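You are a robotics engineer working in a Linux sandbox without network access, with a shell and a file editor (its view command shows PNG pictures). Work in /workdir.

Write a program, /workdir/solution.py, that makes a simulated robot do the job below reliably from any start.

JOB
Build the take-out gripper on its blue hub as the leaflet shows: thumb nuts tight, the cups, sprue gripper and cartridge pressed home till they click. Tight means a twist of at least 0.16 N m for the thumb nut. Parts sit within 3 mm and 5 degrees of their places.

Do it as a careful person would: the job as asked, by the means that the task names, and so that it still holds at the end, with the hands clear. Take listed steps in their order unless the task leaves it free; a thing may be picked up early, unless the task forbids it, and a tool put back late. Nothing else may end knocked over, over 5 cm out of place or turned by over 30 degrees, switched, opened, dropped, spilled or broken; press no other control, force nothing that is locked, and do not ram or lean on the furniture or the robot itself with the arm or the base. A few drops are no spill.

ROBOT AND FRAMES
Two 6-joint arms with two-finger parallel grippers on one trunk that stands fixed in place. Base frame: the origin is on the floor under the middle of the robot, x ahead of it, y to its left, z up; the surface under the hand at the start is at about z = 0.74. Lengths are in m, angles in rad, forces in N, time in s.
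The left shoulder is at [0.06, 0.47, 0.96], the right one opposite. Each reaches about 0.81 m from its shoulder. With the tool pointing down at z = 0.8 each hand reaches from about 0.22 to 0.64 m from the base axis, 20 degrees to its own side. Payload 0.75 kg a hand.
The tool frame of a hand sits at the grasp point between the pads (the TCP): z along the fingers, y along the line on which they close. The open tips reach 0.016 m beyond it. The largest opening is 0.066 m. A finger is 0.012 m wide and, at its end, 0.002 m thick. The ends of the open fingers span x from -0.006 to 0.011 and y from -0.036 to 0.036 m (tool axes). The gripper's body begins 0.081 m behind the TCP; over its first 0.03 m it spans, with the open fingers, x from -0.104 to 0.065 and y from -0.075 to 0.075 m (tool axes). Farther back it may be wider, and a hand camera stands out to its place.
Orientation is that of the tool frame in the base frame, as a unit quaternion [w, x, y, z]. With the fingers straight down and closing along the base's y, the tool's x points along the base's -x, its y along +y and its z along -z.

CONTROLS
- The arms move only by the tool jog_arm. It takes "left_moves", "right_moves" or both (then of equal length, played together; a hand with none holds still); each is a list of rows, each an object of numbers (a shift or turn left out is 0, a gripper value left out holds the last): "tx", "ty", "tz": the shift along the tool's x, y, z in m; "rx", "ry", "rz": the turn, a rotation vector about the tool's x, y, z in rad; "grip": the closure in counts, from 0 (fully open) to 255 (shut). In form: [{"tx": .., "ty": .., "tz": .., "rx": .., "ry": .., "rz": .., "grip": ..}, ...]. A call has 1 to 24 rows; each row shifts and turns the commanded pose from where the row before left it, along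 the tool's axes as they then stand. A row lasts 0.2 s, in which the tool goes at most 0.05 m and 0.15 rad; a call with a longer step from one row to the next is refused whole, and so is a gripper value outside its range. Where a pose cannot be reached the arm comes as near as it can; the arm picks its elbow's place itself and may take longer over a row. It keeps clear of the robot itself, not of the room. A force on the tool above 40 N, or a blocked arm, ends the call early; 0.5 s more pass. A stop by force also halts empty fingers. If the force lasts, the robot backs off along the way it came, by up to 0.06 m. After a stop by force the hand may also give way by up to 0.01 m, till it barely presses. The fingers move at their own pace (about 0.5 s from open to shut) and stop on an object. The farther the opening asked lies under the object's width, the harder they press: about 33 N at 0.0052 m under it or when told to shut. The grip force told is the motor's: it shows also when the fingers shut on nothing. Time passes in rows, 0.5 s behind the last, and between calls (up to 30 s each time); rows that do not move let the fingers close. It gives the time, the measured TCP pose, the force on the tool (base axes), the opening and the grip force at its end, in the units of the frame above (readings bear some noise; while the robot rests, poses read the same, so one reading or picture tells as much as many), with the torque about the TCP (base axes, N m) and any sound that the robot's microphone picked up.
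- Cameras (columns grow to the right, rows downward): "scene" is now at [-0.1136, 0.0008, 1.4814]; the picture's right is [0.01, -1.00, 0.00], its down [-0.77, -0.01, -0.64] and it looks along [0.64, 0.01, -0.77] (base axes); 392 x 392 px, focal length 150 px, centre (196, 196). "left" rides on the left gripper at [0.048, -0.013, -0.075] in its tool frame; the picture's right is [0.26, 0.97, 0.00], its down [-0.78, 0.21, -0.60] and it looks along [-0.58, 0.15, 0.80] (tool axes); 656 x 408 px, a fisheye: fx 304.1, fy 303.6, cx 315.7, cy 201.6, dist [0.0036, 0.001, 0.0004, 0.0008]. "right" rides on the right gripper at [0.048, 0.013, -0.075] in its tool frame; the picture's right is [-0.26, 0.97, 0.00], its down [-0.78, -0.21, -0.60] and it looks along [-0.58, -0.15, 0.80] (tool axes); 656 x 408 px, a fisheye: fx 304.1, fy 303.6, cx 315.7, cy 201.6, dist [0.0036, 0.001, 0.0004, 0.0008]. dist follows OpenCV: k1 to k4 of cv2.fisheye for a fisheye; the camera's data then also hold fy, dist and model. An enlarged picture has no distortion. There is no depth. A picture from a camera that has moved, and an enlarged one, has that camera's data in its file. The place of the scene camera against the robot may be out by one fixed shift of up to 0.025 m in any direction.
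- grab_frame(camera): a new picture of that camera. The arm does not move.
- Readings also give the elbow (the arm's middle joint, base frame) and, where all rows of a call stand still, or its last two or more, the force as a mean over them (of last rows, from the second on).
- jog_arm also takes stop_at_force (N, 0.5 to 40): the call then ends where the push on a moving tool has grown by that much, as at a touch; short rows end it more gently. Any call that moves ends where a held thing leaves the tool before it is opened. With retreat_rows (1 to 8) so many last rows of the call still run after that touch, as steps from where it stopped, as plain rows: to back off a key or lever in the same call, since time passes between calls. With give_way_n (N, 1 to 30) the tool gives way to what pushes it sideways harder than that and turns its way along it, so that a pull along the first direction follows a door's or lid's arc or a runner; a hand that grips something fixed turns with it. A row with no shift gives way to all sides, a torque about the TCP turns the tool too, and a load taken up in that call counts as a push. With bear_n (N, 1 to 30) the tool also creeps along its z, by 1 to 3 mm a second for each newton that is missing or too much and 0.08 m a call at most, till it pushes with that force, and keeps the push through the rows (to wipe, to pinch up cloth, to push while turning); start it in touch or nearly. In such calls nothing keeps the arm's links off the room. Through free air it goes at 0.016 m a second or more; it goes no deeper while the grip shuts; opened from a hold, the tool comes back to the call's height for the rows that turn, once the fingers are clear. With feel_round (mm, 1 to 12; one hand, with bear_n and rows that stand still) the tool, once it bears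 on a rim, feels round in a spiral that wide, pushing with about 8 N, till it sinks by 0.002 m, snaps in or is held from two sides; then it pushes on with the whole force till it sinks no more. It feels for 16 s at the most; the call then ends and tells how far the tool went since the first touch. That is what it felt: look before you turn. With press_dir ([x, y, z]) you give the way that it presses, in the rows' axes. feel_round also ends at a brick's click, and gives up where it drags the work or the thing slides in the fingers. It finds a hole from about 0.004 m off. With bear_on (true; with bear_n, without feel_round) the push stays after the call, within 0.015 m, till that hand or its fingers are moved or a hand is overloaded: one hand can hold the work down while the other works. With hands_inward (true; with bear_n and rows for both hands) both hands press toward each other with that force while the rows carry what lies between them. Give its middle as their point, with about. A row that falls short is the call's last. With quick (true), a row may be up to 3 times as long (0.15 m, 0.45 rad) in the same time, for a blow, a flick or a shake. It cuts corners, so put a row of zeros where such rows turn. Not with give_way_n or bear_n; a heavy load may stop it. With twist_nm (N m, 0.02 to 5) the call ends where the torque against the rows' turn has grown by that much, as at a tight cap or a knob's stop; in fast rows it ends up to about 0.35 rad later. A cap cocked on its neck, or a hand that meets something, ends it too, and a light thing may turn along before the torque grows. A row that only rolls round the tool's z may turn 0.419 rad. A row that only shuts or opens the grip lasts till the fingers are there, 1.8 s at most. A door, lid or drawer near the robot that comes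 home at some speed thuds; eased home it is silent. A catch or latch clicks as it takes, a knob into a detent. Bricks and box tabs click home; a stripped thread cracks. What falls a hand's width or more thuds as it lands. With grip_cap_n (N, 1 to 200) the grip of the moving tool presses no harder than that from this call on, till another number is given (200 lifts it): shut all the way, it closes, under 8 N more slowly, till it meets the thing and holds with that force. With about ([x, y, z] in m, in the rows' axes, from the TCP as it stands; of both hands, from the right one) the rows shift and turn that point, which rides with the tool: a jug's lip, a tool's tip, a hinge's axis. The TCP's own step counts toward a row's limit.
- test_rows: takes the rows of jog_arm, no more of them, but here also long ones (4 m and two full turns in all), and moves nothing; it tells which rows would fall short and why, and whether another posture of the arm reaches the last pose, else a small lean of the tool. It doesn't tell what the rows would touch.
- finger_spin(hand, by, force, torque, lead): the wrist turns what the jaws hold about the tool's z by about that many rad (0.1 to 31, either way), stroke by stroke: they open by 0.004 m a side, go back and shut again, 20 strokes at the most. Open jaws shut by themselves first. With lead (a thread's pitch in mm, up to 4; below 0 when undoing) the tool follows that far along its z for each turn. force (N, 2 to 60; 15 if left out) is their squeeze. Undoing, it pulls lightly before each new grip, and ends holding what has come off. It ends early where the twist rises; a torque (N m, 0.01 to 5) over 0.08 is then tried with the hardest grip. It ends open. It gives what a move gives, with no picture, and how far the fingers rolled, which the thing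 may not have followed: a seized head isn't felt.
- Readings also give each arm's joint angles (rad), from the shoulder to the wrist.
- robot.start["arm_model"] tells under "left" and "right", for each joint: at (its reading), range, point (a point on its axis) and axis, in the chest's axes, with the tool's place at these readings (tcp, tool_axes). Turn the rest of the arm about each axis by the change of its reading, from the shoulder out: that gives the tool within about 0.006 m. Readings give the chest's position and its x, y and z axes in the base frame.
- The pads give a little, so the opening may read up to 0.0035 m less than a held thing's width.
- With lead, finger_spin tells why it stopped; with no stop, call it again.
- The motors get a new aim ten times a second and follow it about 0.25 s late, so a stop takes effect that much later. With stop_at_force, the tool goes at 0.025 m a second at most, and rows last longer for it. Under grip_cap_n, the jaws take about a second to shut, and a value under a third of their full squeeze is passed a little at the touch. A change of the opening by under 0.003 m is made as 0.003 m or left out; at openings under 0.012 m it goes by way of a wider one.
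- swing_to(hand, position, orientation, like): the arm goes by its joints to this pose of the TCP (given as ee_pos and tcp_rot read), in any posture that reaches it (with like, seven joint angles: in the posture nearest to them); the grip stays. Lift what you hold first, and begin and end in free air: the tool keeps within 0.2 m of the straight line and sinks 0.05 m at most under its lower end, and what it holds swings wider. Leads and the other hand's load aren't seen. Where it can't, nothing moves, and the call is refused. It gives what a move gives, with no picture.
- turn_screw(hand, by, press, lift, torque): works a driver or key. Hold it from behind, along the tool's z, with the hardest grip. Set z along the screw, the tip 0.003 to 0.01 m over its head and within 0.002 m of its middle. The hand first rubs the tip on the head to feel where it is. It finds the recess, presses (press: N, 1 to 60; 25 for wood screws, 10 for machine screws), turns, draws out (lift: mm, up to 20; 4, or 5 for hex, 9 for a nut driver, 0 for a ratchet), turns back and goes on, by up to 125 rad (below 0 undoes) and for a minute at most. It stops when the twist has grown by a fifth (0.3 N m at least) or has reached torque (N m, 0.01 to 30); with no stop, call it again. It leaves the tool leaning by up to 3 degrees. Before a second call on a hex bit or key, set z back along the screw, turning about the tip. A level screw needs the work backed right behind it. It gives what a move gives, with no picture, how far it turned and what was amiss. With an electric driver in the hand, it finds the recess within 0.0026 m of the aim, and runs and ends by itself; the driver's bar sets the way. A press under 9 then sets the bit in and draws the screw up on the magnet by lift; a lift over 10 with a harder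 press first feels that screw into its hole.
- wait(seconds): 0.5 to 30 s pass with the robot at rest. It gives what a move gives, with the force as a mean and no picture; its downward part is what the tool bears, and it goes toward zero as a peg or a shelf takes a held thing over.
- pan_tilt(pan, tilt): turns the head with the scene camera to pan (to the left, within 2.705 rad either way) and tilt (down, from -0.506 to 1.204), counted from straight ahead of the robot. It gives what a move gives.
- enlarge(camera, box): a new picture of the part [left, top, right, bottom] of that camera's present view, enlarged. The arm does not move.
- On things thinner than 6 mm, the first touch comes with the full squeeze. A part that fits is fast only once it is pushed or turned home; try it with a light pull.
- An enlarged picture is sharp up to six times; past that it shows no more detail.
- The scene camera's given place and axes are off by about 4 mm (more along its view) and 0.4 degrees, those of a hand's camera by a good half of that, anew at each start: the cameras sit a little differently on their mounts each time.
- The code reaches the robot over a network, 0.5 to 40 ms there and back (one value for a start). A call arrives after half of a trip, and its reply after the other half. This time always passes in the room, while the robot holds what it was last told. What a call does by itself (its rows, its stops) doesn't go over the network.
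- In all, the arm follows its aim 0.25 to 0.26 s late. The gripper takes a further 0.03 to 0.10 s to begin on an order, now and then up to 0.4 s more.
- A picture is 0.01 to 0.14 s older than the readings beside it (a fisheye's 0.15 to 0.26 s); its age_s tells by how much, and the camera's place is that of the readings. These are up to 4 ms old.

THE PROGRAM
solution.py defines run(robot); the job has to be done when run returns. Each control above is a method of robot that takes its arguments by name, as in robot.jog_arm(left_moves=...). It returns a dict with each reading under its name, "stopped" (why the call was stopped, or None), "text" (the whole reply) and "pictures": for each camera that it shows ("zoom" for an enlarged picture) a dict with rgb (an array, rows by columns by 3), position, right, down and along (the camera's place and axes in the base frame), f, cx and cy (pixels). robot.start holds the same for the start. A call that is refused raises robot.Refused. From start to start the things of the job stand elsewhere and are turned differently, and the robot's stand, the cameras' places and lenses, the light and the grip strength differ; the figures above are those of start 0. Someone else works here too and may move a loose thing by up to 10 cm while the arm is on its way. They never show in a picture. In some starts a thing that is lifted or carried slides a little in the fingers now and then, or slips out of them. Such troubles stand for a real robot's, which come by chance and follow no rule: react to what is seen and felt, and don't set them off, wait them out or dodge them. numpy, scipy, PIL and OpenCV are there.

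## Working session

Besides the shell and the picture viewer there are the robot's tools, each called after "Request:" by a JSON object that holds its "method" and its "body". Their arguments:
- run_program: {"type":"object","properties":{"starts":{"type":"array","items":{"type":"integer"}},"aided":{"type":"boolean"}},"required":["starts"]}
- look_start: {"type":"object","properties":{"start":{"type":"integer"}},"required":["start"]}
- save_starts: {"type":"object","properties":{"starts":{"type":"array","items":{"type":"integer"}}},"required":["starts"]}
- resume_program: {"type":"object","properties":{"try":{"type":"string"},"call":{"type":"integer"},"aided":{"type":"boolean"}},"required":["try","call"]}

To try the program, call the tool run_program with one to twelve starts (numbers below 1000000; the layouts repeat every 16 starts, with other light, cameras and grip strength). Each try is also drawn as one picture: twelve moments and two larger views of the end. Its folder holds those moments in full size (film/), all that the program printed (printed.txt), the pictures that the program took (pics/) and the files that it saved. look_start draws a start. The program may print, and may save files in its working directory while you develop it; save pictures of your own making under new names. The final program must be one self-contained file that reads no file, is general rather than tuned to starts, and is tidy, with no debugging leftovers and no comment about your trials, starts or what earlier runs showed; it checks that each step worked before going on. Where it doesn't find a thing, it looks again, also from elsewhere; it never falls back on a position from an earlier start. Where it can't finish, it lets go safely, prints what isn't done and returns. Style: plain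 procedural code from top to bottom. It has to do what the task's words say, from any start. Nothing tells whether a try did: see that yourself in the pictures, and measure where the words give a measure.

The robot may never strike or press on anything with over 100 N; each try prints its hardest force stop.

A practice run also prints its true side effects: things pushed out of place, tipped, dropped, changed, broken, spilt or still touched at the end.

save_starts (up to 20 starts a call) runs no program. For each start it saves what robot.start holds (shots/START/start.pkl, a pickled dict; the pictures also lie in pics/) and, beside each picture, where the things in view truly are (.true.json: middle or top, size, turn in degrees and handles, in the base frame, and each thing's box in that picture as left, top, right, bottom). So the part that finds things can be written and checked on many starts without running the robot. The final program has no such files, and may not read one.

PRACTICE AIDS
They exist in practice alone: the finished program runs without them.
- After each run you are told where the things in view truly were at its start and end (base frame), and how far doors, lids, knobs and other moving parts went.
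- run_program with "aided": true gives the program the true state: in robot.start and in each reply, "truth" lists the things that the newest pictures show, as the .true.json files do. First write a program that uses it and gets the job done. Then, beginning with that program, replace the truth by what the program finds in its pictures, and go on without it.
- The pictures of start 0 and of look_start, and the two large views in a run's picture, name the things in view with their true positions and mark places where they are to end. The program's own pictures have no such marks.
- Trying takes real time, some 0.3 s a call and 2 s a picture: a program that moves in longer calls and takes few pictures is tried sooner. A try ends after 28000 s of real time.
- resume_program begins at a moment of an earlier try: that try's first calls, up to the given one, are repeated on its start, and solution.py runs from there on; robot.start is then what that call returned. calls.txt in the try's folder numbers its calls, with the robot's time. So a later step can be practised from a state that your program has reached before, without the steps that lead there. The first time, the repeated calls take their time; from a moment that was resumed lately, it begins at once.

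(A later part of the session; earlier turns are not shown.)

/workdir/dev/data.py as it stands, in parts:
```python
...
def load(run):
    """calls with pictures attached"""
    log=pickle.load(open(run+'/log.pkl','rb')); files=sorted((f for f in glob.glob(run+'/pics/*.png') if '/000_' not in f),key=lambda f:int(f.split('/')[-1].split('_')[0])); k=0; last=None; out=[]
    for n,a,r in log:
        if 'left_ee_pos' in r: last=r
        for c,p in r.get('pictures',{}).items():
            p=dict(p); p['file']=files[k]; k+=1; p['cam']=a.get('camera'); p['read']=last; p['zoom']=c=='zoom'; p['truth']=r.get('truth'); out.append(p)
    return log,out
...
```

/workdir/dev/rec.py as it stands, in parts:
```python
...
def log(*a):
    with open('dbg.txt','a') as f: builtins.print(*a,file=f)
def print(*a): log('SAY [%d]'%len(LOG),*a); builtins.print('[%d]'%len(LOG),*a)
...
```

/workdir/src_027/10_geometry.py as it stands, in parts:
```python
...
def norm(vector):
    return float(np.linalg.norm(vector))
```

```bash
cd /workdir && grep -v "glide" runs/029_start5/dbg.txt | cut -c1-170 | awk '!/stroke [0-9]/' | head -330 | tail -290
```

```text
     free 0.92 [-1.13  0.33  0.3  -0.01 -0.3  -0.01]
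  [113] grip cup rail 0.92 [-1.13  0.33  0.3  -0.01 -0.3  -0.01]
down [-0.97 -0.21 -1.64 -0.01  0.04  0.17] [ 0.7 -1.6  1.7]
  [130] survey 14
plan cup rail [(-997.0, True), (np.float64(3.2), False), (np.float64(-699.4), False), (np.float64(4.9), True)] right m1.9 c2.8 y0 t30 h100>90 start [-0.19  0.11] goal [0.
  [136] locate cup rail 0.89 [-0.08  0.7  -0.29  0.    0.   -0.28]
  [140] locate cup rail 0.82 [-0.16 -0.14  0.02  0.    0.   -0.11]
closed 0.0198 29.1 [-0.62  0.34  0.32] [ 0.34  0.44 -0.27]
lifted 0.0198 29.6 [ 0.2  0.2 -4. ]
     free 0.70 [-1.53 -1.   -1.36 -0.07 -0.13 -0.39]
  [149] grip cup rail 0.70 [-1.53 -1.   -1.36 -0.07 -0.13 -0.39]
     free 0.78 [ 0.87  0.74 -0.28  0.56  0.43 -0.21]
  [153] grip cup rail 0.78 [ 0.87  0.74 -0.28  0.56  0.43 -0.21]
     free 0.76 [ 3.53  0.48  3.46 -0.61  0.04  0.39]
  [156] grip cup rail 0.76 [ 3.53  0.48  3.46 -0.61  0.04  0.39]
  hover [-0.45 -0.23 -3.11] [-0.18  0.22  0.4 ]
     sunk [-1.28 -1.27 -3.44] [ 1.5  0.7 -3.1]
  tried cup rail [0. 0. 0.] landed [-1.28 -1.27 -3.44] True
  rail [-0.3  -0.72 -3.02 -0.29  0.22 -0.13] [ 6.3  5.4 -2.4]
  [173] seat cup rail 0.95 [ 0.69  0.87 -0.96  0.    0.    0.2 ]
CHECKPOINT 1 173 None real 266 cpu 34
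  [185] survey 14
plan cup rail [(-997.0, True), (np.float64(6.0), False), (np.float64(-698.1), False)] left m5.9 c6.8 y44 t18 h-38>-70 start [0.1  0.13] goal [-0.22  0.11  0.  ]
  [191] locate cup rail 0.97 [-0.09  1.15 -2.39  0.    0.    0.06]
  [195] locate cup rail 0.96 [-0.1   0.38 -0.76  0.    0.    0.02]
closed 0.0133 28.5 [-1.48  0.71  0.64] [ 1.51 -0.85 -0.38]
lifted 0.0133 28.6 [-0.7  0.6 -3.2]
     free 0.97 [-0.07  0.3  -1.59  0.5   1.15 -0.4 ]
  [203] grip cup rail 0.97 [-0.07  0.3  -1.59  0.5   1.15 -0.4 ]
     free 0.97 [ 0.65  0.01  0.41 -0.86  0.6  -0.89]
  [208] grip cup rail 0.97 [ 0.65  0.01  0.41 -0.86  0.6  -0.89]
down [ 0.32 -0.51 -0.79 -0.15  0.04 -0.12] [-0.3  0.8  4.3]
  [225] survey 14
plan cup rail [(np.float64(9.4), True)] right m6.4 c5.7 y0 t0 h70>90 start [-0.22  0.1 ] goal [-0.04  0.    0.07]
  [231] locate cup rail 0.97 [-0.45  0.72 -0.99  0.    0.    0.25]
  [235] locate cup rail 0.92 [-0.11 -0.31  0.38  0.    0.   -0.07]
closed 0.0198 29.0 [-0.02 -0.25 -0.87] [-1.93 -4.44  1.37]
lifted 0.0198 29.4 [-2.6 -4.  -1.2]
     free 0.91 [-0.21  0.09 -0.41 -0.11 -0.13  0.02]
  [242] grip cup rail 0.91 [-0.21  0.09 -0.41 -0.11 -0.13  0.02]
     free 0.93 [ 0.02  0.28  0.03 -0.01  0.08 -0.04]
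  [246] grip cup rail 0.93 [ 0.02  0.28  0.03 -0.01  0.08 -0.04]
     free 0.96 [ 0.25 -0.39  0.7   0.04  0.02  0.02]
  [249] grip cup rail 0.96 [ 0.25 -0.39  0.7   0.04  0.02  0.02]
  hover [-0.72 -0.47 -5.67] [0.04 0.16 0.03]
     sunk [-0.96 -0.25 -4.68] [ 1.5  1.8 -4.4]
  tried cup rail [0. 0. 0.] landed [-0.96 -0.25 -4.68] True
  rail [-0.31  0.62 -1.35  0.1   0.11  0.17] [ 1.8  3.2 -0.3]
  [270] seat cup rail 0.96 [ 0.81  0.37 -0.87  0.    0.    0.1 ]
CHECKPOINT 2 270 None real 378 cpu 42
  [282] survey 14
plan thumb nut [(np.float64(8.0), True), (np.float64(2.4), True), (np.float64(5.3), False), (np.float64(1.7), False)] right m5.0 c5.6 y0 t18 h60>60 start [-0.14  0.12] go
  [288] locate thumb nut 0.87 [-0.45  0.75 -0.06  0.    0.    0.  ]
  [292] locate thumb nut 0.89 [ 0.08 -0.26 -0.01  0.    0.   -0.  ]
closed 0.0225 29.1 [-0.85  0.19 -0.95] [-2.43 -4.46  1.44]
lifted 0.0225 29.6 [ 0.3  0.9 -0.2]
     free 0.95 [ 0.13 -0.46  1.02 -0.55 -2.25  0.19]
  [300] grip thumb nut 0.93 [ 0.63 -0.27  0.12 -0.    0.    0.  ]
     free 0.98 [-1.08  0.63 -1.33  0.16 -1.27 -0.04]
  [304] grip thumb nut 0.92 [-0.74  0.7  -1.94  0.   -0.   -0.  ]
     free 0.94 [ 0.69 -0.56  2.88 -0.63 -1.68  0.19]
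  [307] grip thumb nut 0.92 [ 1.08 -0.42  2.23 -0.    0.    0.  ]
  hover [-0.78 -0.19 -0.85] [-0.49 -0.13  0.16]
     sunk [-0.4  -0.65 -2.2 ] [1.3 0.2 0.6]
     sunk [-0.35 -0.75 -5.13] [0.3 0.4 1. ]
  tried thumb nut [0. 0. 0.] landed [-0.35 -0.75 -5.13] True
strokes 18.0 65.0 10.0
   [520] jog_arm stopped: stopped in row 8 (right hand): the torque grew by the amount asked; the commanded pose is now the measured one
   [526] jog_arm stopped: stopped in row 5 (right hand): the torque grew by the amount asked; the commanded pose is now the measured one
   [532] jog_arm stopped: stopped in row 5 (right hand): the torque grew by the amount asked; the commanded pose is now the measured one
   [538] jog_arm stopped: stopped in row 5 (right hand): the torque grew by the amount asked; the commanded pose is now the measured one
  [548] seat thumb nut 0.76 [ 0.29  0.1  -0.13  0.    0.    0.  ]
CHECKPOINT 3 548 None real 788 cpu 54
  [560] survey 14
plan thumb nut [(np.float64(2.9), True), (np.float64(6.7), False), (np.float64(3.5), False)] left m6.3 c7.8 y0 t21 h-50>-60 start [-0.04  0.1 ] goal [-0.22  0.02  0.  ]
  [566] locate thumb nut 0.83 [-0.39  0.43 -1.45  0.    0.    0.  ]
  [570] locate thumb nut 0.85 [-0.68 -0.1   0.49  0.    0.    0.  ]
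closed 0.0228 28.4 [ 1.12 -0.22  0.2 ] [ 2.23 -2.56  1.16]
lifted 0.0228 28.8 [-1.2  1.2 -2.2]
     free 0.85 [-1.39 -0.03  1.16 -1.53 -1.55  0.59]
  [578] grip thumb nut 0.79 [-0.84 -0.25 -0.01 -0.   -0.    0.  ]
     free 0.90 [ 0.44  0.6   0.16 -0.03 -0.2   0.02]
  [582] grip thumb nut 0.88 [ 0.51  0.57  0.03  0.    0.   -0.  ]
down [ 1.36 -0.36 -0.    0.05  0.1   0.21] [-1.4  5.9  4.2]
  [599] survey 14
plan thumb nut [(np.float64(10.5), True)] right m7.5 c7.3 y0 t0 h60>50 start [-0.22  0.01] goal [-0.04  0.    0.09]
  [605] locate thumb nut 0.81 [-0.72  0.4   1.33  0.    0.   -0.  ]
  [609] locate thumb nut 0.00 [0. 0. 0. 0. 0. 0.]
SAY [609] Trying again: the thumb nut is not where it was.
  lost thumb nut 0.00 [-216.48   14.04    1.33    0.      0.    -10.  ]
  found thumb nut 1.00 [-155.17   67.7    -0.      0.      0.     -0.  ]
  [621] survey 14
plan thumb nut [(np.float64(10.5), True)] right m7.5 c7.3 y0 t0 h60>50 start [-0.16  0.07] goal [-0.04  0.    0.09]
  [627] locate thumb nut 0.76 [-0.87  0.29  0.93  0.    0.   -0.  ]
  [631] locate thumb nut 0.77 [ 0.13 -0.08 -0.95  0.    0.   -0.  ]
closed 0.0228 28.8 [-1.53 -1.17 -1.85] [-3.58 -5.44  1.26]
lifted 0.0228 28.8 [ 4.6  6.3 -2. ]
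     free 0.90 [ 0.05 -0.08  0.01 -0.62  0.49  0.01]
  [644] grip thumb nut 0.89 [-0.24 -0.12  0.44 -0.   -0.    0.  ]
     free 0.85 [-0.01  0.48 -0.22 -0.48  0.35 -0.08]
  [648] grip thumb nut 0.88 [ 0.04  0.44 -0.28 -0.    0.   -0.  ]
     free 0.78 [ 0.64 -1.47 -0.85  1.1   1.62  0.25]
  [651] grip thumb nut 0.74 [ 0.48 -1.44 -0.47 -0.   -0.   -0.  ]
  hover [0.97 0.59 5.35] [ 0.1  -0.11  0.21]
     sunk [ 0.   -1.01 -3.34] [-2.9 -3.6 -0.9]
  tried thumb nut [0. 0. 0.] landed [ 0.   -1.01 -3.34] True
strokes 0.0 135.0 45.0
   [785] jog_arm stopped: stopped in row 3 (right hand): the torque grew by the amount asked; the commanded pose is now the measured one
   [791] jog_arm stopped: stopped in row 6 (right hand): the torque grew by the amount asked; the commanded pose is now the measured one
   [797] jog_arm stopped: stopped in row 6 (right hand): the torque grew by the amount asked; the commanded pose is now the measured one
   [803] jog_arm stopped: stopped in row 6 (right hand): the torque grew by the amount asked; the commanded pose is now the measured one
  [813] seat thumb nut 0.88 [-0.03  0.07  0.28  0.    0.   -0.  ]
CHECKPOINT 4 813 None real 1207 cpu 72
  [825] survey 14
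plan suction cup [(np.float64(8.5), True), (np.float64(8.2), True), (np.float64(8.4), True), (np.float64(8.4), True)] right m5.5 c7.1 y0 t27 h-10>40 start [ 0.05 -0.18] g
  [831] locate suction cup 0.96 [ 0.1  -0.55 -0.15  0.    0.   -0.  ]
  [835] locate suction cup 0.94 [-0.22 -0.17 -0.11  0.    0.   -0.  ]
closed 0.0278 29.4 [0.2  1.59 2.39] [ 2.79  1.28 -0.42]
lifted 0.0283 29.5 [ 4.4  2.6 -1.6]
     free 0.94 [ 0.57 -0.11 -0.68  0.69  0.07 -0.35]
  [842] grip suction cup 0.86 [ 0.56 -0.19 -0.69  0.    0.   -0.  ]
     free 0.92 [ 3.47 -0.49  3.24  0.69  0.87 -0.39]
  [846] grip suction cup 0.81 [ 3.47 -0.53  3.47  0.   -0.   -0.  ]
     free 0.93 [-3.49  1.01 -3.57  0.79  0.1  -0.21]
  [849] grip suction cup 0.85 [-3.47  0.88 -3.6   0.    0.   -0.  ]
  hover [0.74 0.87 8.27] [-0.25  0.06 -0.05]
     sunk [-0.47  0.08 -3.46] [-0.2 -0.4  1. ]
  tried suction cup [0. 0. 0.] landed [-0.47  0.08 -3.46] True
     press 8 [0.61 0.37 0.76] [3.12 2.37 8.29] 0.0283
     press 12 [0.7  0.3  0.77] [-0.66 -1.03  8.14] 0.0283
     press 16 [0.53 0.04 0.69] [-2.24 -2.3   9.67] 0.0283
     press 20 [ 0.46 -0.08  0.56] [ 1.85  1.58 14.42] 0.0283
     press 24 [ 0.24 -0.27  0.65] [ 4.15  3.5  16.43] 0.0283
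     press 28 [ 0.19 -0.45  0.6 ] [ 4.53  4.52 20.  ] 0.0283
   [859] heard snap
     press 32 [ 0.33 -0.34 -0.35] [ 5.82  5.17 20.4 ] 0.0283
  [867] seat suction cup 0.93 [ 0.08 -0.31 -0.5   0.    0.   -0.  ]
CHECKPOINT 5 867 None real 1274 cpu 78
  [879] survey 14
plan suction cup [(np.float64(10.1), True), (np.float64(10.1), True), (np.float64(10.1), True)] right m7.1 c7.9 y0 t12 h20>30 start [ 0.03 -0.24] goal [ 0.04 -0.04  0.12]
  [885] locate suction cup 0.99 [ 0.22 -0.66 -0.27  0.    0.    0.  ]
  [889] locate suction cup 0.98 [-0.05 -0.09 -0.21  0.    0.    0.  ]
closed 0.0271 28.9 [-0.1   0.41  1.35] [ 3.35  1.06 -0.24]
lifted 0.0274 29.6 [ 4.7  0.6 -1.4]
     free 0.93 [ 0.91 -0.14 -2.34  0.83 -0.33 -0.18]
  [897] grip suction cup 0.88 [ 0.85 -0.15 -2.32  0.   -0.   -0.  ]
     free 0.96 [ 0.24 -0.99  0.55  0.82 -0.16 -0.29]
  [901] grip suction cup 0.93 [ 0.26 -0.95  0.49  0.   -0.   -0.  ]
     free 0.93 [-0.44  1.52 -0.67  0.92 -0.24 -0.01]
  [904] grip suction cup 0.92 [-0.49  1.54 -0.67  0.    0.   -0.  ]
  hover [-0.01  0.21  0.63] [-0.1   0.15 -0.11]
     sunk [-1.31 -0.05 -1.47] [0.5 0.9 1. ]
     sunk [-1.09  0.66 -3.71] [4.3 2.6 2.8]
  tried suction cup [0. 0. 0.] landed [-1.09  0.66 -3.71] True
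     press 8 [ 0.19 -0.36  0.75] [6.05 4.08 7.16] 0.0274
     press 12 [ 0.17 -0.34  0.71] [3.06 2.5  7.52] 0.0274
     press 16 [-0.07 -0.46  0.66] [1.42 1.68 7.86] 0.0274
     press 20 [ 0.04 -0.57  0.5 ] [ 3.28  2.36 12.02] 0.0274
     press 24 [-0.14 -0.6   0.47] [ 6.99  5.06 15.23] 0.0274
     press 28 [-0.12 -0.62  0.34] [ 4.3   3.62 16.2 ] 0.0274
   [917] heard snap
     press 32 [ 0.33 -0.5  -1.05] [ 8.    5.99 19.85] 0.0274
  [925] seat suction cup 0.96 [-0.16  0.2  -0.78  0.    0.   -0.  ]
CHECKPOINT 6 925 None real 1346 cpu 81
  [937] survey 14
plan suction cup [(np.float64(10.1), True), (np.float64(10.1), True)] right m7.1 c7.9 y0 t12 h30>50 start [-0.01 -0.15] goal [-0.04  0.04  0.12]
  [943] locate suction cup 0.98 [-0.04 -0.58 -0.01  0.    0.   -0.  ]
  [947] locate suction cup 0.98 [ 0.03  0.12 -0.16  0.    0.   -0.  ]
closed 0.0267 29.2 [2.22 0.05 1.33] [ 3.08  2.01 -0.33]
lifted 0.0269 28.7 [ 0.6  0.5 -2.6]
     free 0.94 [-2.15 -0.43 -3.27  2.01 -0.77 -0.52]
  [956] grip suction cup 0.65 [-2.09 -0.46 -3.42  0.   -0.   -0.  ]
     free 0.94 [ 0.19 -0.8   0.71  2.09 -0.54 -0.52]
  [960] grip suction cup 0.65 [ 0.28 -0.69  0.53  0.   -0.   -0.  ]
     free 0.92 [ 0.04  1.25  0.45  2.31 -0.75 -0.42]
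  [963] grip suction cup 0.68 [ 0.06  1.33  0.38  0.   -0.   -0.  ]
  hover [-0.27  0.02  0.69] [ 0.17  0.03 -0.19]
     sunk [-0.8  -0.09 -1.76] [-5.2 -5.1  0.7]
  tried suction cup [0. 0. 0.] landed [-0.8  -0.09 -1.76] True
     press 8 [0.12 0.76 0.47] [3.31 4.11 6.78] 0.0269
     press 12 [0.07 0.7  0.27] [3.27 3.68 9.22] 0.0269
     press 16 [-0.16  0.46  0.45] [-1.17 -1.33  7.47] 0.0269
     press 20 [-0.19  0.43  0.13] [ 0.39  0.07 10.94] 0.0269
     press 24 [-0.19  0.37 -0.06] [ 1.81  2.01 13.57] 0.0269
     press 28 [-0.16  0.35 -0.2 ] [ 4.26  4.78 18.07] 0.0269
   [975] heard snap
     press 32 [ 0.5   0.12 -1.26] [ 4.58  4.85 18.9 ] 0.0267
  [983] seat suction cup 0.96 [ 0.38 -0.01 -0.5   0.    0.   -0.  ]
CHECKPOINT 7 983 None real 1417 cpu 85
  [995] survey 14
plan suction cup [(np.float64(10.9), True)] right m7.9 c7.9 y0 t0 h20>40 start [-0.03 -0.21] goal [-0.04 -0.04  0.12]
  [1000] locate suction cup 0.95 [ 0.11 -0.6  -0.47  0.    0.    0.  ]
  [1004] locate suction cup 0.97 [-0.33 -0.31  0.21  0.    0.    0.  ]
closed 0.0269 29.4 [0.23 0.66 0.06] [-0.5  -0.28  1.3 ]
lifted 0.0274 29.5 [ 5.6  1.8 -1.9]
     free 0.92 [ 0.21 -0.28 -0.75  1.74  0.04 -0.01]
  [1011] grip suction cup 0.79 [ 0.21 -0.23 -0.78  0.    0.    0.  ]
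     free 0.96 [-1.04 -0.59 -2.11  1.74 -0.23 -0.03]
  [1015] grip suction cup 0.78 [-0.98 -0.52 -2.22  0.   -0.   -0.  ]
     free 0.96 [ 1.37  0.65  2.78  1.86  0.11 -0.01]
  [1018] grip suction cup 0.78 [1.34 0.79 2.76 0.   0.   0.  ]
  hover [ 0.1  -0.01  3.  ] [-0.06 -0.58 -0.3 ]
     sunk [-0.02  0.    0.06] [0.9 1.1 1.4]
     sunk [-0.26  0.1  -2.52] [0.6 0.3 4.3]
  tried suction cup [0. 0. 0.] landed [-0.26  0.1  -2.52] True
     press 8 [-0.43  0.52  0.04] [-0.22 -0.05  6.29] 0.0274
     press 12 [-0.47  0.46 -0.04] [-3.16 -2.08  6.66] 0.0274
     press 16 [-0.43  0.38 -0.07] [-0.92 -1.28  8.04] 0.0274
     press 20 [-0.45  0.53 -0.58] [-0.91 -0.37 12.26] 0.0274
     press 24 [-0.49  0.5  -0.77] [-0.05  0.71 17.01] 0.0274
   [1037] heard snap
     press 28 [ 0.32  0.08 -1.82] [ 2.24  1.17 19.18] 0.0271
  [1045] seat suction cup 0.97 [ 0.47  0.32 -0.23  0.    0.   -0.  ]
CHECKPOINT 8 1045 None real 1487 cpu 88
  [1057] survey 14
plan sprue gripper [(np.float64(6.9), True)] right m3.9 c3.6 y0 t12 h19>-0 start [-0.17 -0.16] goal [0.   0.   0.07]
  [1062] locate sprue gripper 0.93 [ 0.08  0.05 -0.05  0.    0.   -0.24]
  [1066] locate sprue gripper 0.88 [-0.14  0.08  0.18  0.    0.   -0.06]
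closed 0.0191 29.0 [ 0.08  0.92 -0.15] [1.31 0.82 1.89]
lifted 0.0191 28.3 [-0.2  0.1 -2.3]
     free 0.93 [-0.44  0.19 -0.08  0.46 -0.37  0.21]
  [1073] grip sprue gripper 0.93 [-0.44  0.19 -0.08  0.46 -0.37  0.21]
     free 0.87 [ 0.55 -0.04 -1.22  0.08 -0.56 -0.15]
  [1077] grip sprue gripper 0.87 [ 0.55 -0.04 -1.22  0.08 -0.56 -0.15]
     free 0.84 [ 0.47 -0.02  0.34  0.01 -0.01 -0.02]
  [1080] grip sprue gripper 0.84 [ 0.47 -0.02  0.34  0.01 -0.01 -0.02]
  hover [ 1.61  0.92 10.66] [ 0.52 -0.28  0.01]
     sunk [-0.51 -0.69 -3.43] [-3.3 -2.9  0.9]
  tried sprue gripper [ 0.  -0.4  0. ] landed [-0.51 -0.69 -3.43] True
AGAIN
     free 0.86 [-0.3   0.07  0.1  -1.06 -1.99  0.05]
  [1096] grip sprue gripper 0.86 [-0.3   0.07  0.1  -1.06 -1.99  0.05]
     free 0.83 [ 0.09  0.06  0.55  0.06 -0.24  0.  ]
  [1099] grip sprue gripper 0.83 [ 0.09  0.06  0.55  0.06 -0.24  0.  ]
  hover [ 0.99  0.37 -0.51] [ 0.78 -0.16  0.12]
     sunk [-0.19 -0.13 -4.04] [2.  1.4 0.5]
  tried sprue gripper [-0.06 -1.32  0.  ] landed [-0.19 -0.13 -4.04] True
AGAIN
     free 0.86 [-0.95 -0.51 -0.74 -0.18 -0.67  0.33]
  [1115] grip sprue gripper 0.86 [-0.95 -0.51 -0.74 -0.18 -0.67  0.33]
     free 0.85 [ 0.59  0.43  0.36 -0.03 -0.23 -0.25]
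  [1118] grip sprue gripper 0.85 [ 0.59  0.43  0.36 -0.03 -0.23 -0.25]
  hover [-2.76 -0.8  -9.93] [ 0.88  0.6  -0.08]
     sunk [-1.97 -0.58 -4.17] [ 5.   5.6 -1.3]
  tried sprue gripper [ 0.31 -0.56  0.  ] landed [-1.97 -0.58 -4.17] True
AGAIN
     free 0.86 [ 0.13  0.2  -0.26 -0.88 -2.13  0.  ]
  [1134] grip sprue gripper 0.86 [ 0.13  0.2  -0.26 -0.88 -2.13  0.  ]
     free 0.85 [-0.2   0.2   0.03  0.37 -0.2   0.16]
  [1137] grip sprue gripper 0.85 [-0.2   0.2   0.03  0.37 -0.2   0.16]
  hover [2.02 1.75 8.05] [ 1.87 -2.17 -0.05]
     sunk [ 0.6   0.72 -1.39] [-5.  -5.2  0.6]
     sunk [-0.61  0.09 -6.69] [-2.3 -1.8  0.3]
  tried sprue gripper [ 0.32 -0.26  0.  ] landed [-0.61  0.09 -6.69] True
     press 8 [-0.77 -0.7   1.13] [3.67 3.44 4.74] 0.0191
     press 12 [-0.73 -0.61  1.17] [-2.54 -1.9   3.04] 0.0191
     press 16 [-0.48 -0.57  0.92] [-2.79 -2.29  7.2 ] 0.0191
     press 20 [-0.66 -0.52  0.86] [ 3.29  2.68 12.82] 0.0191
     press 24 [-0.8  -0.75  0.87] [-1.23 -1.04 12.19] 0.0191
     press 28 [-1.06 -0.91  0.74] [ 2.4   1.79 13.88] 0.0191
     press 32 [-1.01 -0.8   0.75] [ 1.14  1.34 15.24] 0.0191
     press 36 [-1.   -0.76  0.71] [-0.41  0.02 15.9 ] 0.0191
     press 40 [-1.07 -0.83  0.64] [ 5.02  4.95 18.34] 0.0191
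   [1160] heard snap
     press 44 [-0.53 -0.38 -0.34] [ 5.85  5.57 17.26] 0.0191
  [1168] seat sprue gripper 0.86 [ 0.12  0.04 -0.42  0.    0.    0.16]
CHECKPOINT 9 1168 None real 1599 cpu 92
  [1180] survey 14
plan vacuum cartridge [(np.float64(3.9), True)] right m0.9 c1.8 y0 t33 h-40>40 start [-0.15 -0.22] goal [0.09 0.   0.07]
  [1185] locate vacuum cartridge 0.98 [-0.71 -0.99  0.25  0.    0.    0.  ]
  [1189] locate vacuum cartridge 0.99 [ 0.06  0.1  -0.1   0.    0.    0.  ]
closed 0.0145 28.9 [-0.3  -0.03 -0.2 ] [ 2.16  2.32 -0.35]
lifted 0.0145 29.0 [-1.8 -0.1  0.8]
     free 0.92 [-0.14  0.04 -0.15  0.01  0.26 -0.01]
  [1198] grip vacuum cartridge 0.92 [-0.14  0.04 -0.15  0.01  0.26 -0.01]
     free 0.70 [-1.47 -0.11 -1.16  0.24 -1.27 -0.16]
  [1203] grip vacuum cartridge 0.70 [-1.47 -0.11 -1.16  0.24 -1.27 -0.16]
     free 0.00 [0. 0. 0. 0. 0. 0.]
  [1206] grip vacuum cartridge 0.00 [0. 0. 0. 0. 0. 0.]
  hover [1.58 0.23 5.96] [-0.66 -0.13  0.37]
     sunk [ 0.75 -0.82  1.3 ] [-5.3 -4.3  5. ]
     sunk [ 0.81 -0.83  1.3 ] [-6.1 -4.   7.5]
  tried vacuum cartridge [ 0.6 -0.6  0. ] landed [ 0.81 -0.83  1.3 ] False
     free 0.00 [0. 0. 0. 0. 0. 0.]
  [1215] grip vacuum cartridge 0.00 [0. 0. 0. 0. 0. 0.]
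  hover [ 1.25 -0.05  3.5 ] [ 0.09  0.02 -0.16]
     sunk [ 0.09 -1.49  1.46] [-4.7 -3.1  4. ]
     sunk [ 0.87 -1.05  1.37] [-5.  -2.9  6.7]
  tried vacuum cartridge [ 0.4 -0.4  0. ] landed [ 0.87 -1.05  1.37] False
     free 0.00 [0. 0. 0. 0. 0. 0.]
```

View /workdir/start0/pics/000_scene.png

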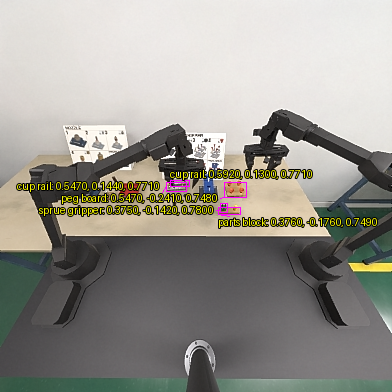

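```bash
cd /workdir && cat > dev/t47.py <<'E'
import pickle,sys,glob
import numpy as np
np.set_printoptions(precision=1,suppress=True,linewidth=200)
for run in sys.argv[1:]:
    L=pickle.load(open(f'/workdir/runs/{run}/log.pkl','rb'))
    rows={}
    for i in range(1,len(L)-1):
        n,k,r=L[i]; n2,k2,r2=L[i+1]
        if n in('swing_to','jog_arm') and n2=='wait':
            h=k.get('hand') or ('left' if 'left_moves' in k else 'right')
            d=(np.array(r2[h+'_ee_pos'])-r[h+'_ee_pos'])*1000
            rows.setdefault(n,[]).append(np.linalg.norm(d))
            if len(sys.argv)==2 and n=='swing_to':
                p=L[i-1][2]
                print(i+1,n,h,'moved',(np.array(r[h+'_ee_pos'])-p.get(h+'_ee_pos',r[h+'_ee_pos']))*1000,'then',d,'t',p.get('time'),r.get('time'),r2.get('time'))
    for n,v in rows.items(): print(run,n,len(v),np.percentile(v,[10,50,75,90,100]))
E
python3 dev/t47.py 029_start5 | tail -70; python3 dev/t47.py 029_start6 030_start14 030_start33 027_start5 027_start6; python3 -c "
import pickle
L=pickle.load(open('/workdir/runs/029_start5/log.pkl','rb'))
for i in (843,844,846,847): print(L[i][0],L[i][2]['text'][:900]); print(list(L[i][2].keys()))
"
```

```text
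268 swing_to right moved [-1.2 -1.2 -2.7] then [-0.1  0.3  0. ] t None None None
286 swing_to right moved [3.6 0.9 4.4] then [0.6 0.  0.9] t None None None
290 swing_to right moved [-0.6 -2.5 -0.5] then [1.2 0.5 1.8] t None None None
298 swing_to right moved [-1.6 -2.5 -5.2] then [ 0.1 -0.2 -0.7] t None None None
302 swing_to right moved [-1.5  2.3  2.6] then [-0.3  0.3  1.1] t None None None
305 swing_to right moved [0. 0. 0.] then [-0.1 -0.3 -1.1] t None None None
546 swing_to right moved [ 0.4 -0.6  0.9] then [0.  0.  0.2] t None None None
564 swing_to left moved [ 3.3 -1.9  4.1] then [0.3 0.1 0.2] t None None None
568 swing_to left moved [ 0.9  1.8 -2.3] then [ 0.6 -0.5  0. ] t None None None
576 swing_to left moved [-1.3 -0.4  0. ] then [-0.1 -0.5  0.5] t None None None
580 swing_to left moved [ 0.   1.2 -0.7] then [0.2 0.2 0.1] t None None None
603 swing_to right moved [1.5 1.7 2. ] then [0.1 0.2 0.4] t None None None
607 swing_to right moved [-0.2 -1.3  0.5] then [0.6 0.1 0.6] t None None None
625 swing_to right moved [2.8 0.8 1.5] then [0.3 0.3 0.1] t None None None
629 swing_to right moved [ 0.2 -1.4 -1.9] then [ 0.4 -0.1  0.1] t None None None
642 swing_to right moved [0.2 0.6 1.2] then [0.  0.  0.1] t None None None
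646 swing_to right moved [-0.6  2.6  1.4] then [-0.2  0.5  0.1] t None None None
649 swing_to right moved [0. 0. 0.] then [ 0.6 -0.9  0.6] t None None None
811 swing_to right moved [-0.2  0.1  0. ] then [ 0.1 -0.1  0.2] t None None None
829 swing_to right moved [ 2.  -0.2  2.6] then [ 0.3 -0.1  0.5] t None None None
833 swing_to right moved [0.  1.  2.9] then [0.  0.4 0.4] t None None None
840 swing_to right moved [0.3 0.3 0.9] then [0.  0.  0.1] t None None None
844 swing_to right moved [ 2.6 -0.8 -2.1] then [-0.7 -1.2 -4.3] t None None None
847 swing_to right moved [0. 0. 0.] then [-0.1  0.3  0.1] t None None None
865 swing_to right moved [ 1.8 -0.7 -1.4] then [ 0.3 -0.1  0.1] t None None None
883 swing_to right moved [ 1.9 -0.8  3.2] then [1.2 0.3 1.6] t None None None
887 swing_to right moved [ 2.4  0.  -0.6] then [ 0.2 -0.2  0. ] t None None None
895 swing_to right moved [-0.1 -0.4 -0.6] then [-0.1 -0.1  0.1] t None None None
899 swing_to right moved [  0.1   0.  -11.3] then [ 0.2 -1.1 -0.6] t None None None
902 swing_to right moved [0. 0. 0.] then [-0.2  0.5  0.1] t None None None
923 swing_to right moved [1.  0.6 0.4] then [ 0.   0.1 -0.1] t None None None
941 swing_to right moved [-0.2 -1.7 -1.8] then [ 0.  -0.1 -0.2] t None None None
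945 swing_to right moved [-1.1  0.5 -1.1] then [0.  0.1 0.2] t None None None
954 swing_to right moved [0.2 0.  1.3] then [0.2 0.1 0.3] t None None None
958 swing_to right moved [1.9 0.6 3.7] then [ 0.5 -0.5 -0.2] t None None None
961 swing_to right moved [0. 0. 0.] then [-0.5  0.4 -0.5] t None None None
981 swing_to right moved [-0.7  0.4  0.1] then [-0.2  0.2 -0.5] t None None None
998 swing_to right moved [2.4 0.9 1.2] then [0.2 0.  0.1] t None None None
1002 swing_to right moved [-1.9 -1.6 -1.5] then [ 0.  -0.1 -0.1] t None None None
1009 swing_to right moved [0.2 0.1 0. ] then [0.  0.  0.1] t None None None
1013 swing_to right moved [ 0.8 -0.8  2.2] then [1.  0.1 2.2] t None None None
1016 swing_to right moved [0. 0. 0.] then [-0.5 -0.1 -0.5] t None None None
1043 swing_to right moved [ 0.1 -0.3 -0.3] then [ 0.4 -0.3  0.3] t None None None
1060 swing_to right moved [ 0.1 -1.9 -1. ] then [ 0.  -0.1  0. ] t None None None
1064 swing_to right moved [1.1 3.  1. ] then [0.1 0.3 0.1] t None None None
1071 swing_to right moved [0.9 2.  0.8] then [0.2 0.2 0.2] t None None None
1075 swing_to right moved [ 0.5 -2.8 -4.5] then [ 0.4 -0.1  0.2] t None None None
1078 swing_to right moved [0. 0. 0.] then [ 0.   0.  -0.2] t None None None
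1094 swing_to right moved [-0.8 -1.1 -0.8] then [ 0.1  0.  -0.1] t None None None
1097 swing_to right moved [0. 0. 0.] then [ 0.   0.  -0.1] t None None None
1113 swing_to right moved [ 0.7 -0.7  4.8] then [ 0.4 -0.4  0.3] t None None None
1116 swing_to right moved [0. 0. 0.] then [0.2 0.  0.1] t None None None
1132 swing_to right moved [1.6 0.6 0.6] then [ 0.   0.1 -0.1] t None None None
1135 swing_to right moved [0. 0. 0.] then [ 0.3  0.3 -0.2] t None None None
1166 swing_to right moved [-0.3 -0.1  0.3] then [0.  0.  0.2] t None None None
1183 swing_to right moved [ 0.8 -0.8  0.2] then [ 0.  -0.2  0. ] t None None None
1187 swing_to right moved [0.4 0.2 1.4] then [-0.1  0.   0.1] t None None None
1196 swing_to right moved [-0.3  0.3 -1.6] then [0.  0.1 0. ] t None None None
1201 swing_to right moved [2.2 1.  3.4] then [0.5 0.3 1.8] t None None None
1204 swing_to right moved [0. 0. 0.] then [ 0.5 -0.3 -1.6] t None None None
1213 swing_to right moved [-0.3 -0.4 -2.8] then [0.4 0.3 0. ] t None None None
1220 swing_to right moved [-2.3 -1.7 -2.8] then [-0.3 -0.2  0.2] t None None None
1237 swing_to right moved [ 1.7 -1.1  6.6] then [0.8 0.3 2.5] t None None None
1240 swing_to right moved [0. 0. 0.] then [ 0.   0.1 -0.3] t None None None
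1257 swing_to right moved [0.4 0.9 3. ] then [0.3 0.  1.1] t None None None
1260 swing_to right moved [0. 0. 0.] then [-0.3  0.8 -0.3] t None None None
1270 swing_to right moved [0.5 0.2 2.8] then [0.1 0.2 1.1] t None None None
1273 swing_to right moved [0. 0. 0.] then [ 0.3 -0.1  0.4] t None None None
1302 swing_to right moved [ 0.6 -0.7  0.3] then [ 0.4 -0.4 -0.1] t None None None
029_start5 swing_to 100 [0.1 0.5 0.9 1.7 4.5]
029_start6 swing_to 99 [0.2 0.7 1.4 2.  4.8]
027_start5 jog_arm 87 [0.1 0.2 0.2 0.4 0.6]
027_start6 jog_arm 142 [0.1 0.2 0.2 0.4 1.5]
swing_to clock: 1192.3
left_ee_pos: [0.2888, 0.3779, 1.0185]
left_tcp_rot: [0.001, 0.018, 1.0, -0.005]
left_force: [-0.4, 0.4, -0.1]
left_ft_torque: [0.0, 0.01, -0.01]
left_gripper_width: 0.0306
left_finger_force: 0.2
left_joint angles: [0.375, -0.365, 0.0, 2.08, 0.01, 1.421, 0.335]
left_elbow: [0.0119, 0.4889, 1.2619]
right_ee_pos: [0.5583, -0.0256, 0.9161]
right_tcp_rot: [0.213, -0.318, 0.919, 0.096]
right_force: [0.8, 0.4, 1.2]
right_ft_torque: [-0.04, 0.03, -0.04]
right_gripper_width: 0.0283
right_finger_force: 29.2
right_joint angles: [0.724, 0.937, 0.0, 0.616, 0.017, 1.117, 0.054]
right_elbow: [0.2679, -0.2858, 1.0889]
chest position: [-0.0001, -0.0, 0.9598]
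chest axes: [[1.0, 0.0, 0.0], [0.0, 1.0, 0.0], [0.0, 0.0, 1.0]]
head pan, tilt: [-0.002, 0.85]
['stopped', 'text', 'clock', 'left_ee_pos', 'left_tcp_rot', 'left_force', 'left_ft_torque', 'left_gripper_width', 'left_finger_force', 'left_joint angles', 'left_elbow', 'right_ee_pos', 'right_tcp_rot', 'right_force', 'right_ft_torque', 'right_gripper_width', 'right_finger_force', 'right_joint angles', 'right_elbow', 'chest position', 'chest axes', 'head pan, tilt', 'truth', 'pictures']
wait clock: 1193.3
left_ee_pos: [0.2888, 0.3779, 1.0185]
left_tcp_rot: [0.001, 0.018, 1.0, -0.005]
left_force: [-0.7, 0.4, 0.1]
left_mean force: [-0.07, -0.25, -0.19]
left_ft_torque: [-0.03, -0.01, 0.0]
left_gripper_width: 0.0306
left_finger_force: 0.1
left_joint angles: [0.375, -0.365, 0.0, 2.08, 0.01, 1.421, 0.335]
left_elbow: [0.0119, 0.4889, 1.2619]
right_ee_pos: [0.5576, -0.0268, 0.9118]
right_tcp_rot: [0.207, -0.319, 0.92, 0.094]
right_force: [-6.9, -6.4, -1.0]
right_mean force: [-5.63, -4.7, -0.63]
right_ft_torque: [0.08, 0.0, -0.06]
right_gripper_width: 0.0283
right_finger_force: 29.0
right_joint angles: [0.723, 0.946, 0.0, 0.611, 0.017, 1.129, 0.052]
right_elbow: [0.2688, -0.286, 1.0868]
chest position: [-0.0001, -0.0, 0.9598]
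chest axes: [[1.0, 0.0, 0.0], [0.0, 1.0, 0.0], [0.0, 0.0, 1.0]]
head pan, tilt: [-0.002, 0.85]
['stopped', 'text', 'clock', 'left_ee_pos', 'left_tcp_rot', 'left_force', 'left_mean force', 'left_ft_torque', 'left_gripper_width', 'left_finger_force', 'left_joint angles', 'left_elbow', 'right_ee_pos', 'right_tcp_rot', 'right_force', 'right_mean force', 'right_ft_torque', 'right_gripper_width', 'right_finger_force', 'right_joint angles', 'right_elbow', 'chest position', 'chest axes', 'head pan, tilt', 'truth', 'pictures']
swing_to clock: 1194.5
left_ee_pos: [0.2888, 0.3779, 1.0185]
left_tcp_rot: [0.001, 0.018, 1.0, -0.005]
left_force: [0.4, -0.4, -0.1]
left_ft_torque: [0.02, 0.02, 0.02]
left_gripper_width: 0.0306
left_finger_force: 0.0
left_joint angles: [0.375, -0.365, 0.0, 2.08, 0.01, 1.421, 0.335]
left_elbow: [0.0119, 0.4889, 1.2619]
right_ee_pos: [0.557, -0.0261, 0.9087]
right_tcp_rot: [0.206, -0.319, 0.921, 0.091]
right_force: [-6.1, -4.9, 0.2]
right_ft_torque: [-0.06, 0.04, 0.08]
right_gripper_width: 0.0283
right_finger_force: 29.0
right_joint angles: [0.726, 0.953, 0.0, 0.607, 0.012, 1.129, 0.054]
right_elbow: [0.2691, -0.2851, 1.0849]
chest position: [-0.0001, -0.0, 0.9598]
chest axes: [[1.0, 0.0, 0.0], [0.0, 1.0, 0.0], [0.0, 0.0, 1.0]]
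head pan, tilt: [-0.002, 0.85]
['stopped', 'text', 'clock', 'left_ee_pos', 'left_tcp_rot', 'left_force', 'left_ft_torque', 'left_gripper_width', 'left_finger_force', 'left_joint angles', 'left_elbow', 'right_ee_pos', 'right_tcp_rot', 'right_force', 'right_ft_torque', 'right_gripper_width', 'right_finger_force', 'right_joint angles', 'right_elbow', 'chest position', 'chest axes', 'head pan, tilt', 'truth', 'pictures']
wait clock: 1195.5
left_ee_pos: [0.2888, 0.3779, 1.0185]
left_tcp_rot: [0.001, 0.018, 1.0, -0.005]
left_force: [0.1, -0.3, 0.2]
left_mean force: [-0.08, 0.26, -0.44]
left_ft_torque: [0.01, 0.03, 0.01]
left_gripper_width: 0.0306
left_finger_force: 0.1
left_joint angles: [0.375, -0.365, 0.0, 2.08, 0.01, 1.421, 0.335]
left_elbow: [0.0119, 0.4889, 1.2619]
right_ee_pos: [0.5569, -0.0258, 0.9088]
right_tcp_rot: [0.206, -0.32, 0.92, 0.091]
right_force: [-5.9, -5.7, 0.2]
right_mean force: [-5.74, -5.8, -0.79]
right_ft_torque: [0.03, 0.01, 0.03]
right_gripper_width: 0.0283
right_finger_force: 29.0
right_joint angles: [0.726, 0.953, 0.0, 0.607, 0.01, 1.129, 0.056]
right_elbow: [0.2691, -0.2851, 1.0849]
chest position: [-0.0001, -0.0, 0.9598]
chest axes: [[1.0, 0.0, 0.0], [0.0, 1.0, 0.0], [0.0, 0.0, 1.0]]
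head pan, tilt: [-0.002, 0.85]
['stopped', 'text', 'clock', 'left_ee_pos', 'left_tcp_rot', 'left_force', 'left_mean force', 'left_ft_torque', 'left_gripper_width', 'left_finger_force', 'left_joint angles', 'left_elbow', 'right_ee_pos', 'right_tcp_rot', 'right_force', 'right_mean force', 'right_ft_torque', 'right_gripper_width', 'right_finger_force', 'right_joint angles', 'right_elbow', 'chest position', 'chest axes', 'head pan, tilt', 'truth', 'pictures']
```

```bash
cd /workdir && cat dev/x3.py; ls -t dev | head -12; head -c 3500 runs/030_start33/dbg.txt | tail -c 1500; tail -n 60 runs/030_start33/dbg.txt | cut -c1-200
```

```text
def _run(robot):
    A={h:make_arm(robot,h) for h in('left','right')}; a=A['right']
    for b in A.values(): b['base']=inv(upright([0.515,-0.065,0.74])); swing(b,joints_for(b,beside(b,*PARKING),b['q']))
    q0=joints_for(a,hand_pose([0,0,0.16],20*DEG,15*DEG)); q0[1]+=(q0[2]-0.48)*0.5; q0[4]+=(q0[2]-0.48)*0.5; q0[2]=0.48
    aimq=q0-lag(a,q0,np.zeros(6)); E=np.eye(6)
    def sw(q,like):
        P=forward(a,q)[0]; x,y,z,w=Rotation.from_matrix(P[:3,:3]).as_quat().tolist()
        kw={} if like is None else {'like':np.insert(like,2,0.0).tolist()}
        r=robot.swing_to(hand='right',position=P[:3,3].tolist(),orientation=[w,x,y,z],**kw); note(a,r); a['aim']=P.copy(); return r
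    def series(name,f,n):
        R=[]
        for k in range(n): f(k); R.append((a['q']-aimq)*1000)
        R=np.array(R); log(name.ljust(8),'\n'.join('   j%d %s'%(j,np.round(R[:,j]).astype(int).tolist()) for j in (0,1,2,4)))
    log(sw(aimq,aimq)['text'][:600])
    tg=lambda k,j,d: aimq+E[j]*d*(1 if k%2 else -1)
    series('exact',lambda k: sw(tg(k,4,0.012),tg(k,4,0.012)),24)
    series('like q',lambda k: sw(tg(k,4,0.012),q0),24)
    series('none',lambda k: sw(tg(k,4,0.012),None),12)
    series('jog',lambda k: send(a,[tg(k,4,0.012)],rests=0),24)
    series('j0',lambda k: sw(tg(k,0,0.008),tg(k,0,0.008)),16)
    series('j1',lambda k: sw(tg(k,1,0.03),tg(k,1,0.03)),16)
    far=aimq+np.array([0.1,-0.3,0.3,0.1,-0.1,0.2])
    series('far',lambda k: (sw(far,far),sw(aimq,aimq)),12)
    series('tiny',lambda k: sw(aimq+E[4]*k*0.001,aimq+E[4]*k*0.001),24)
t47.py
t46.py
x3.py
bench.py
t24.py
x2.py
t45.py
t44.py
t43.py
t42.py
x1.py
rec.py
 -1, -1, 0]
   j1 [25, 25, 31, 31, 35, 34, 34, 34, 35, 34, 34, 34, 34, 34, 35, 35, 35, 35, 36, 35, 33, 31, 30, 32]
   j2 [-11, 8, -11, -1, -15, 12, 12, 6, -23, 1, -16, -5, -1, 6, -21, -9, -23, -13, -18, -7, 5, 26, 12, -14]
   j4 [6, 9, 1, 15, 3, 8, -2, 16, 6, 13, 5, 15, -9, 10, 12, 21, 16, 25, 9, 24, -5, -3, -8, 25]
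j0          j0 [-2, 1, -3, 3, -3, 2, -5, 5, -5, 3, -2, 2, -2, 3, -4, 4]
   j1 [31, 31, 31, 31, 31, 31, 31, 29, 30, 29, 28, 30, 29, 29, 30, 28]
   j2 [-1, 7, 2, 2, -9, 6, 5, 15, 10, 10, 33, -20, 10, 8, 6, 10]
   j4 [7, 1, 8, 14, 14, 2, 4, -4, -1, 5, -17, 22, -1, 6, 2, -1]
j1          j0 [4, 4, 3, 3, 3, 3, 2, 3, 2, 2, 2, 2, 2, 2, 2, 2]
   j1 [23, 48, 9, 41, 14, 39, 23, 31, 14, 35, 16, 39, 3, 42, 15, 38]
   j2 [-11, 3, 6, 17, 5, 14, -6, 20, 12, 19, 1, 12, 23, 9, 8, 9]
   j4 [16, 9, 1, 0, 4, -4, 16, -10, 3, -6, 8, -2, -9, 7, 6, 1]
far         j0 [-4, -2, -1, -3, -4, -3, -3, -1, -4, -2, -2, -3]
   j1 [14, 5, 6, 0, 16, -6, 5, 9, 2, 2, 17, 10]
   j2 [12, 29, 30, 40, 7, 51, 29, 22, 36, 38, 5, 20]
   j4 [6, -6, -6, -11, 8, -20, -8, 0, -7, -11, 11, 0]
tiny        j0 [-2, -2, -2, -2, -2, -2, -2, -2, -2, -2, -2, -2, -2, -2, -2, -2, -2, -1, -2, -1, -1, -1, -1, -1]
   j1 [12, 11, 12, 11, 12, 12, 11, 12, 12, 12, 12, 13, 13, 12, 13, 13, 13, 13, 13, 13, 13, 13, 14, 14]
   j2 [16, 15, 15, 16, 16, 15, 25, 22, 24, 22, 22, 21, 21, 22, 21, 21, 21, 21, 20, 20, 20, 20, 19, 19]
   j4 [2, 2, 2, 1, 1, 1, -6, 0, -1, 8, 7, 8, 8, 3, 11, 11, 11, 8, 16, 16, 16, 13, 21, 22]
END 167 real 85 cpu 1
clock: 5.8
left_ee_pos: [0.2831, 0.3996, 1.0136]
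left_tcp_rot: [-0.001, 0.001, 1.0, -0.001]
left_force: [1.6, -1.5, 0.7]
left_ft_torque: [0.03, 0.01, 0.03]
left_gripper_width: 0.066
left_finger_force: 0.1
left_joint angles: [0.304, -0.401, 0.0, 2.126, 0.002, 1.419, 0.302]
left_elbow: [0.001, 0.4891, 1.259]
right_ee_pos: [0.529, -0.0536, 0.9254]
right_tcp_rot: [0.131, -0.166, 0.977, 0.024]
right_force: [-5.7, -5.8, -1.1]
right_ft_torque: [0.07, -0.02, 0.11]
right_gripper_width: 0.066
right_finger_force: 0.0
right_joint angles: [0.759, 0.969, 0.0, 0.478, -0.106, 1.45, 0.422]
right_elbow: [0.2641
exact       j0 [-2, -2, -2, -2, -2, -2, -2, -2, -2, -2, -2, -1, -1, -2, -1, -1, -1, -1, -1, -1, -1, -1, -1, -1]
   j1 [17, 17, 18, 18, 17, 18, 23, 21, 22, 22, 21, 23, 23, 21, 23, 24, 22, 22, 22, 22, 22, 21, 23, 22]
   j2 [6, 11, 3, 16, 12, 14, -4, 19, 12, 19, 17, -5, 5, 20, -6, 1, 14, 20, 10, 7, 5, 10, -1, 14]
   j4 [-10, 8, -1, 2, -7, 8, -2, 3, -14, 4, -10, 26, -6, 1, 4, 20, -11, 9, -7, 15, -4, 9, 1, 10]
like q      j0 [-1, -1, -1, -1, -1, -1, -1, -1, -1, -1, -1, -1, -1, -1, -1, -1, -1, -1, 0, -1, -1, -1, -1, -1]
   j1 [22, 22, 23, 22, 23, 22, 23, 23, 23, 23, 24, 23, 24, 24, 24, 23, 24, 23, 23, 23, 23, 23, 23, 23]
   j2 [-4, 19, -2, 11, -4, 8, -1, 8, -4, 22, 1, 10, -6, 1, 1, 10, 6, 13, 15, -4, -2, 14, 6, 17]
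   j4 [1, 6, 1, 8, 7, 10, 1, 9, 4, 2, 4, 9, 5, 20, -4, 10, -1, 13, -12, 23, 5, 8, -1, 0]
none        j0 [-1, -1, -1, -1, -1, -1, -1, -1, -1, -1, -1, -1]
   j1 [23, 22, 23, 23, 23, 23, 24, 23, 24, 24, 24, 24]
   j2 [15, 17, 8, 17, 12, 12, 8, 19, 0, 0, 0, 10]
   j4 [-14, 7, -5, 11, -7, 11, -1, 6, 5, 22, -4, 11]
jog         j0 [-1, -1, -1, -1, -1, -1, 0, -1, -1, 0, -1, -1, -1, -1, -1, 0, 0, -1, 0, -1, 0, -1, -1, 0]
   j1 [25, 25, 31, 31, 35, 34, 34, 34, 35, 34, 34, 34, 34, 34, 35, 35, 35, 35, 36, 35, 33, 31, 30, 32]
   j2 [-11, 8, -11, -1, -15, 12, 12, 6, -23, 1, -16, -5, -1, 6, -21, -9, -23, -13, -18, -7, 5, 26, 12, -14]
   j4 [6, 9, 1, 15, 3, 8, -2, 16, 6, 13, 5, 15, -9, 10, 12, 21, 16, 25, 9, 24, -5, -3, -8, 25]
j0          j0 [-2, 1, -3, 3, -3, 2, -5, 5, -5, 3, -2, 2, -2, 3, -4, 4]
   j1 [31, 31, 31, 31, 31, 31, 31, 29, 30, 29, 28, 30, 29, 29, 30, 28]
   j2 [-1, 7, 2, 2, -9, 6, 5, 15, 10, 10, 33, -20, 10, 8, 6, 10]
   j4 [7, 1, 8, 14, 14, 2, 4, -4, -1, 5, -17, 22, -1, 6, 2, -1]
j1          j0 [4, 4, 3, 3, 3, 3, 2, 3, 2, 2, 2, 2, 2, 2, 2, 2]
   j1 [23, 48, 9, 41, 14, 39, 23, 31, 14, 35, 16, 39, 3, 42, 15, 38]
   j2 [-11, 3, 6, 17, 5, 14, -6, 20, 12, 19, 1, 12, 23, 9, 8, 9]
   j4 [16, 9, 1, 0, 4, -4, 16, -10, 3, -6, 8, -2, -9, 7, 6, 1]
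far         j0 [-4, -2, -1, -3, -4, -3, -3, -1, -4, -2, -2, -3]
   j1 [14, 5, 6, 0, 16, -6, 5, 9, 2, 2, 17, 10]
   j2 [12, 29, 30, 40, 7, 51, 29, 22, 36, 38, 5, 20]
   j4 [6, -6, -6, -11, 8, -20, -8, 0, -7, -11, 11, 0]
tiny        j0 [-2, -2, -2, -2, -2, -2, -2, -2, -2, -2, -2, -2, -2, -2, -2, -2, -2, -1, -2, -1, -1, -1, -1, -1]
   j1 [12, 11, 12, 11, 12, 12, 11, 12, 12, 12, 12, 13, 13, 12, 13, 13, 13, 13, 13, 13, 13, 13, 14, 14]
   j2 [16, 15, 15, 16, 16, 15, 25, 22, 24, 22, 22, 21, 21, 22, 21, 21, 21, 21, 20, 20, 20, 20, 19, 19]
   j4 [2, 2, 2, 1, 1, 1, -6, 0, -1, 8, 7, 8, 8, 3, 11, 11, 11, 8, 16, 16, 16, 13, 21, 22]
END 167 real 85 cpu 1
```

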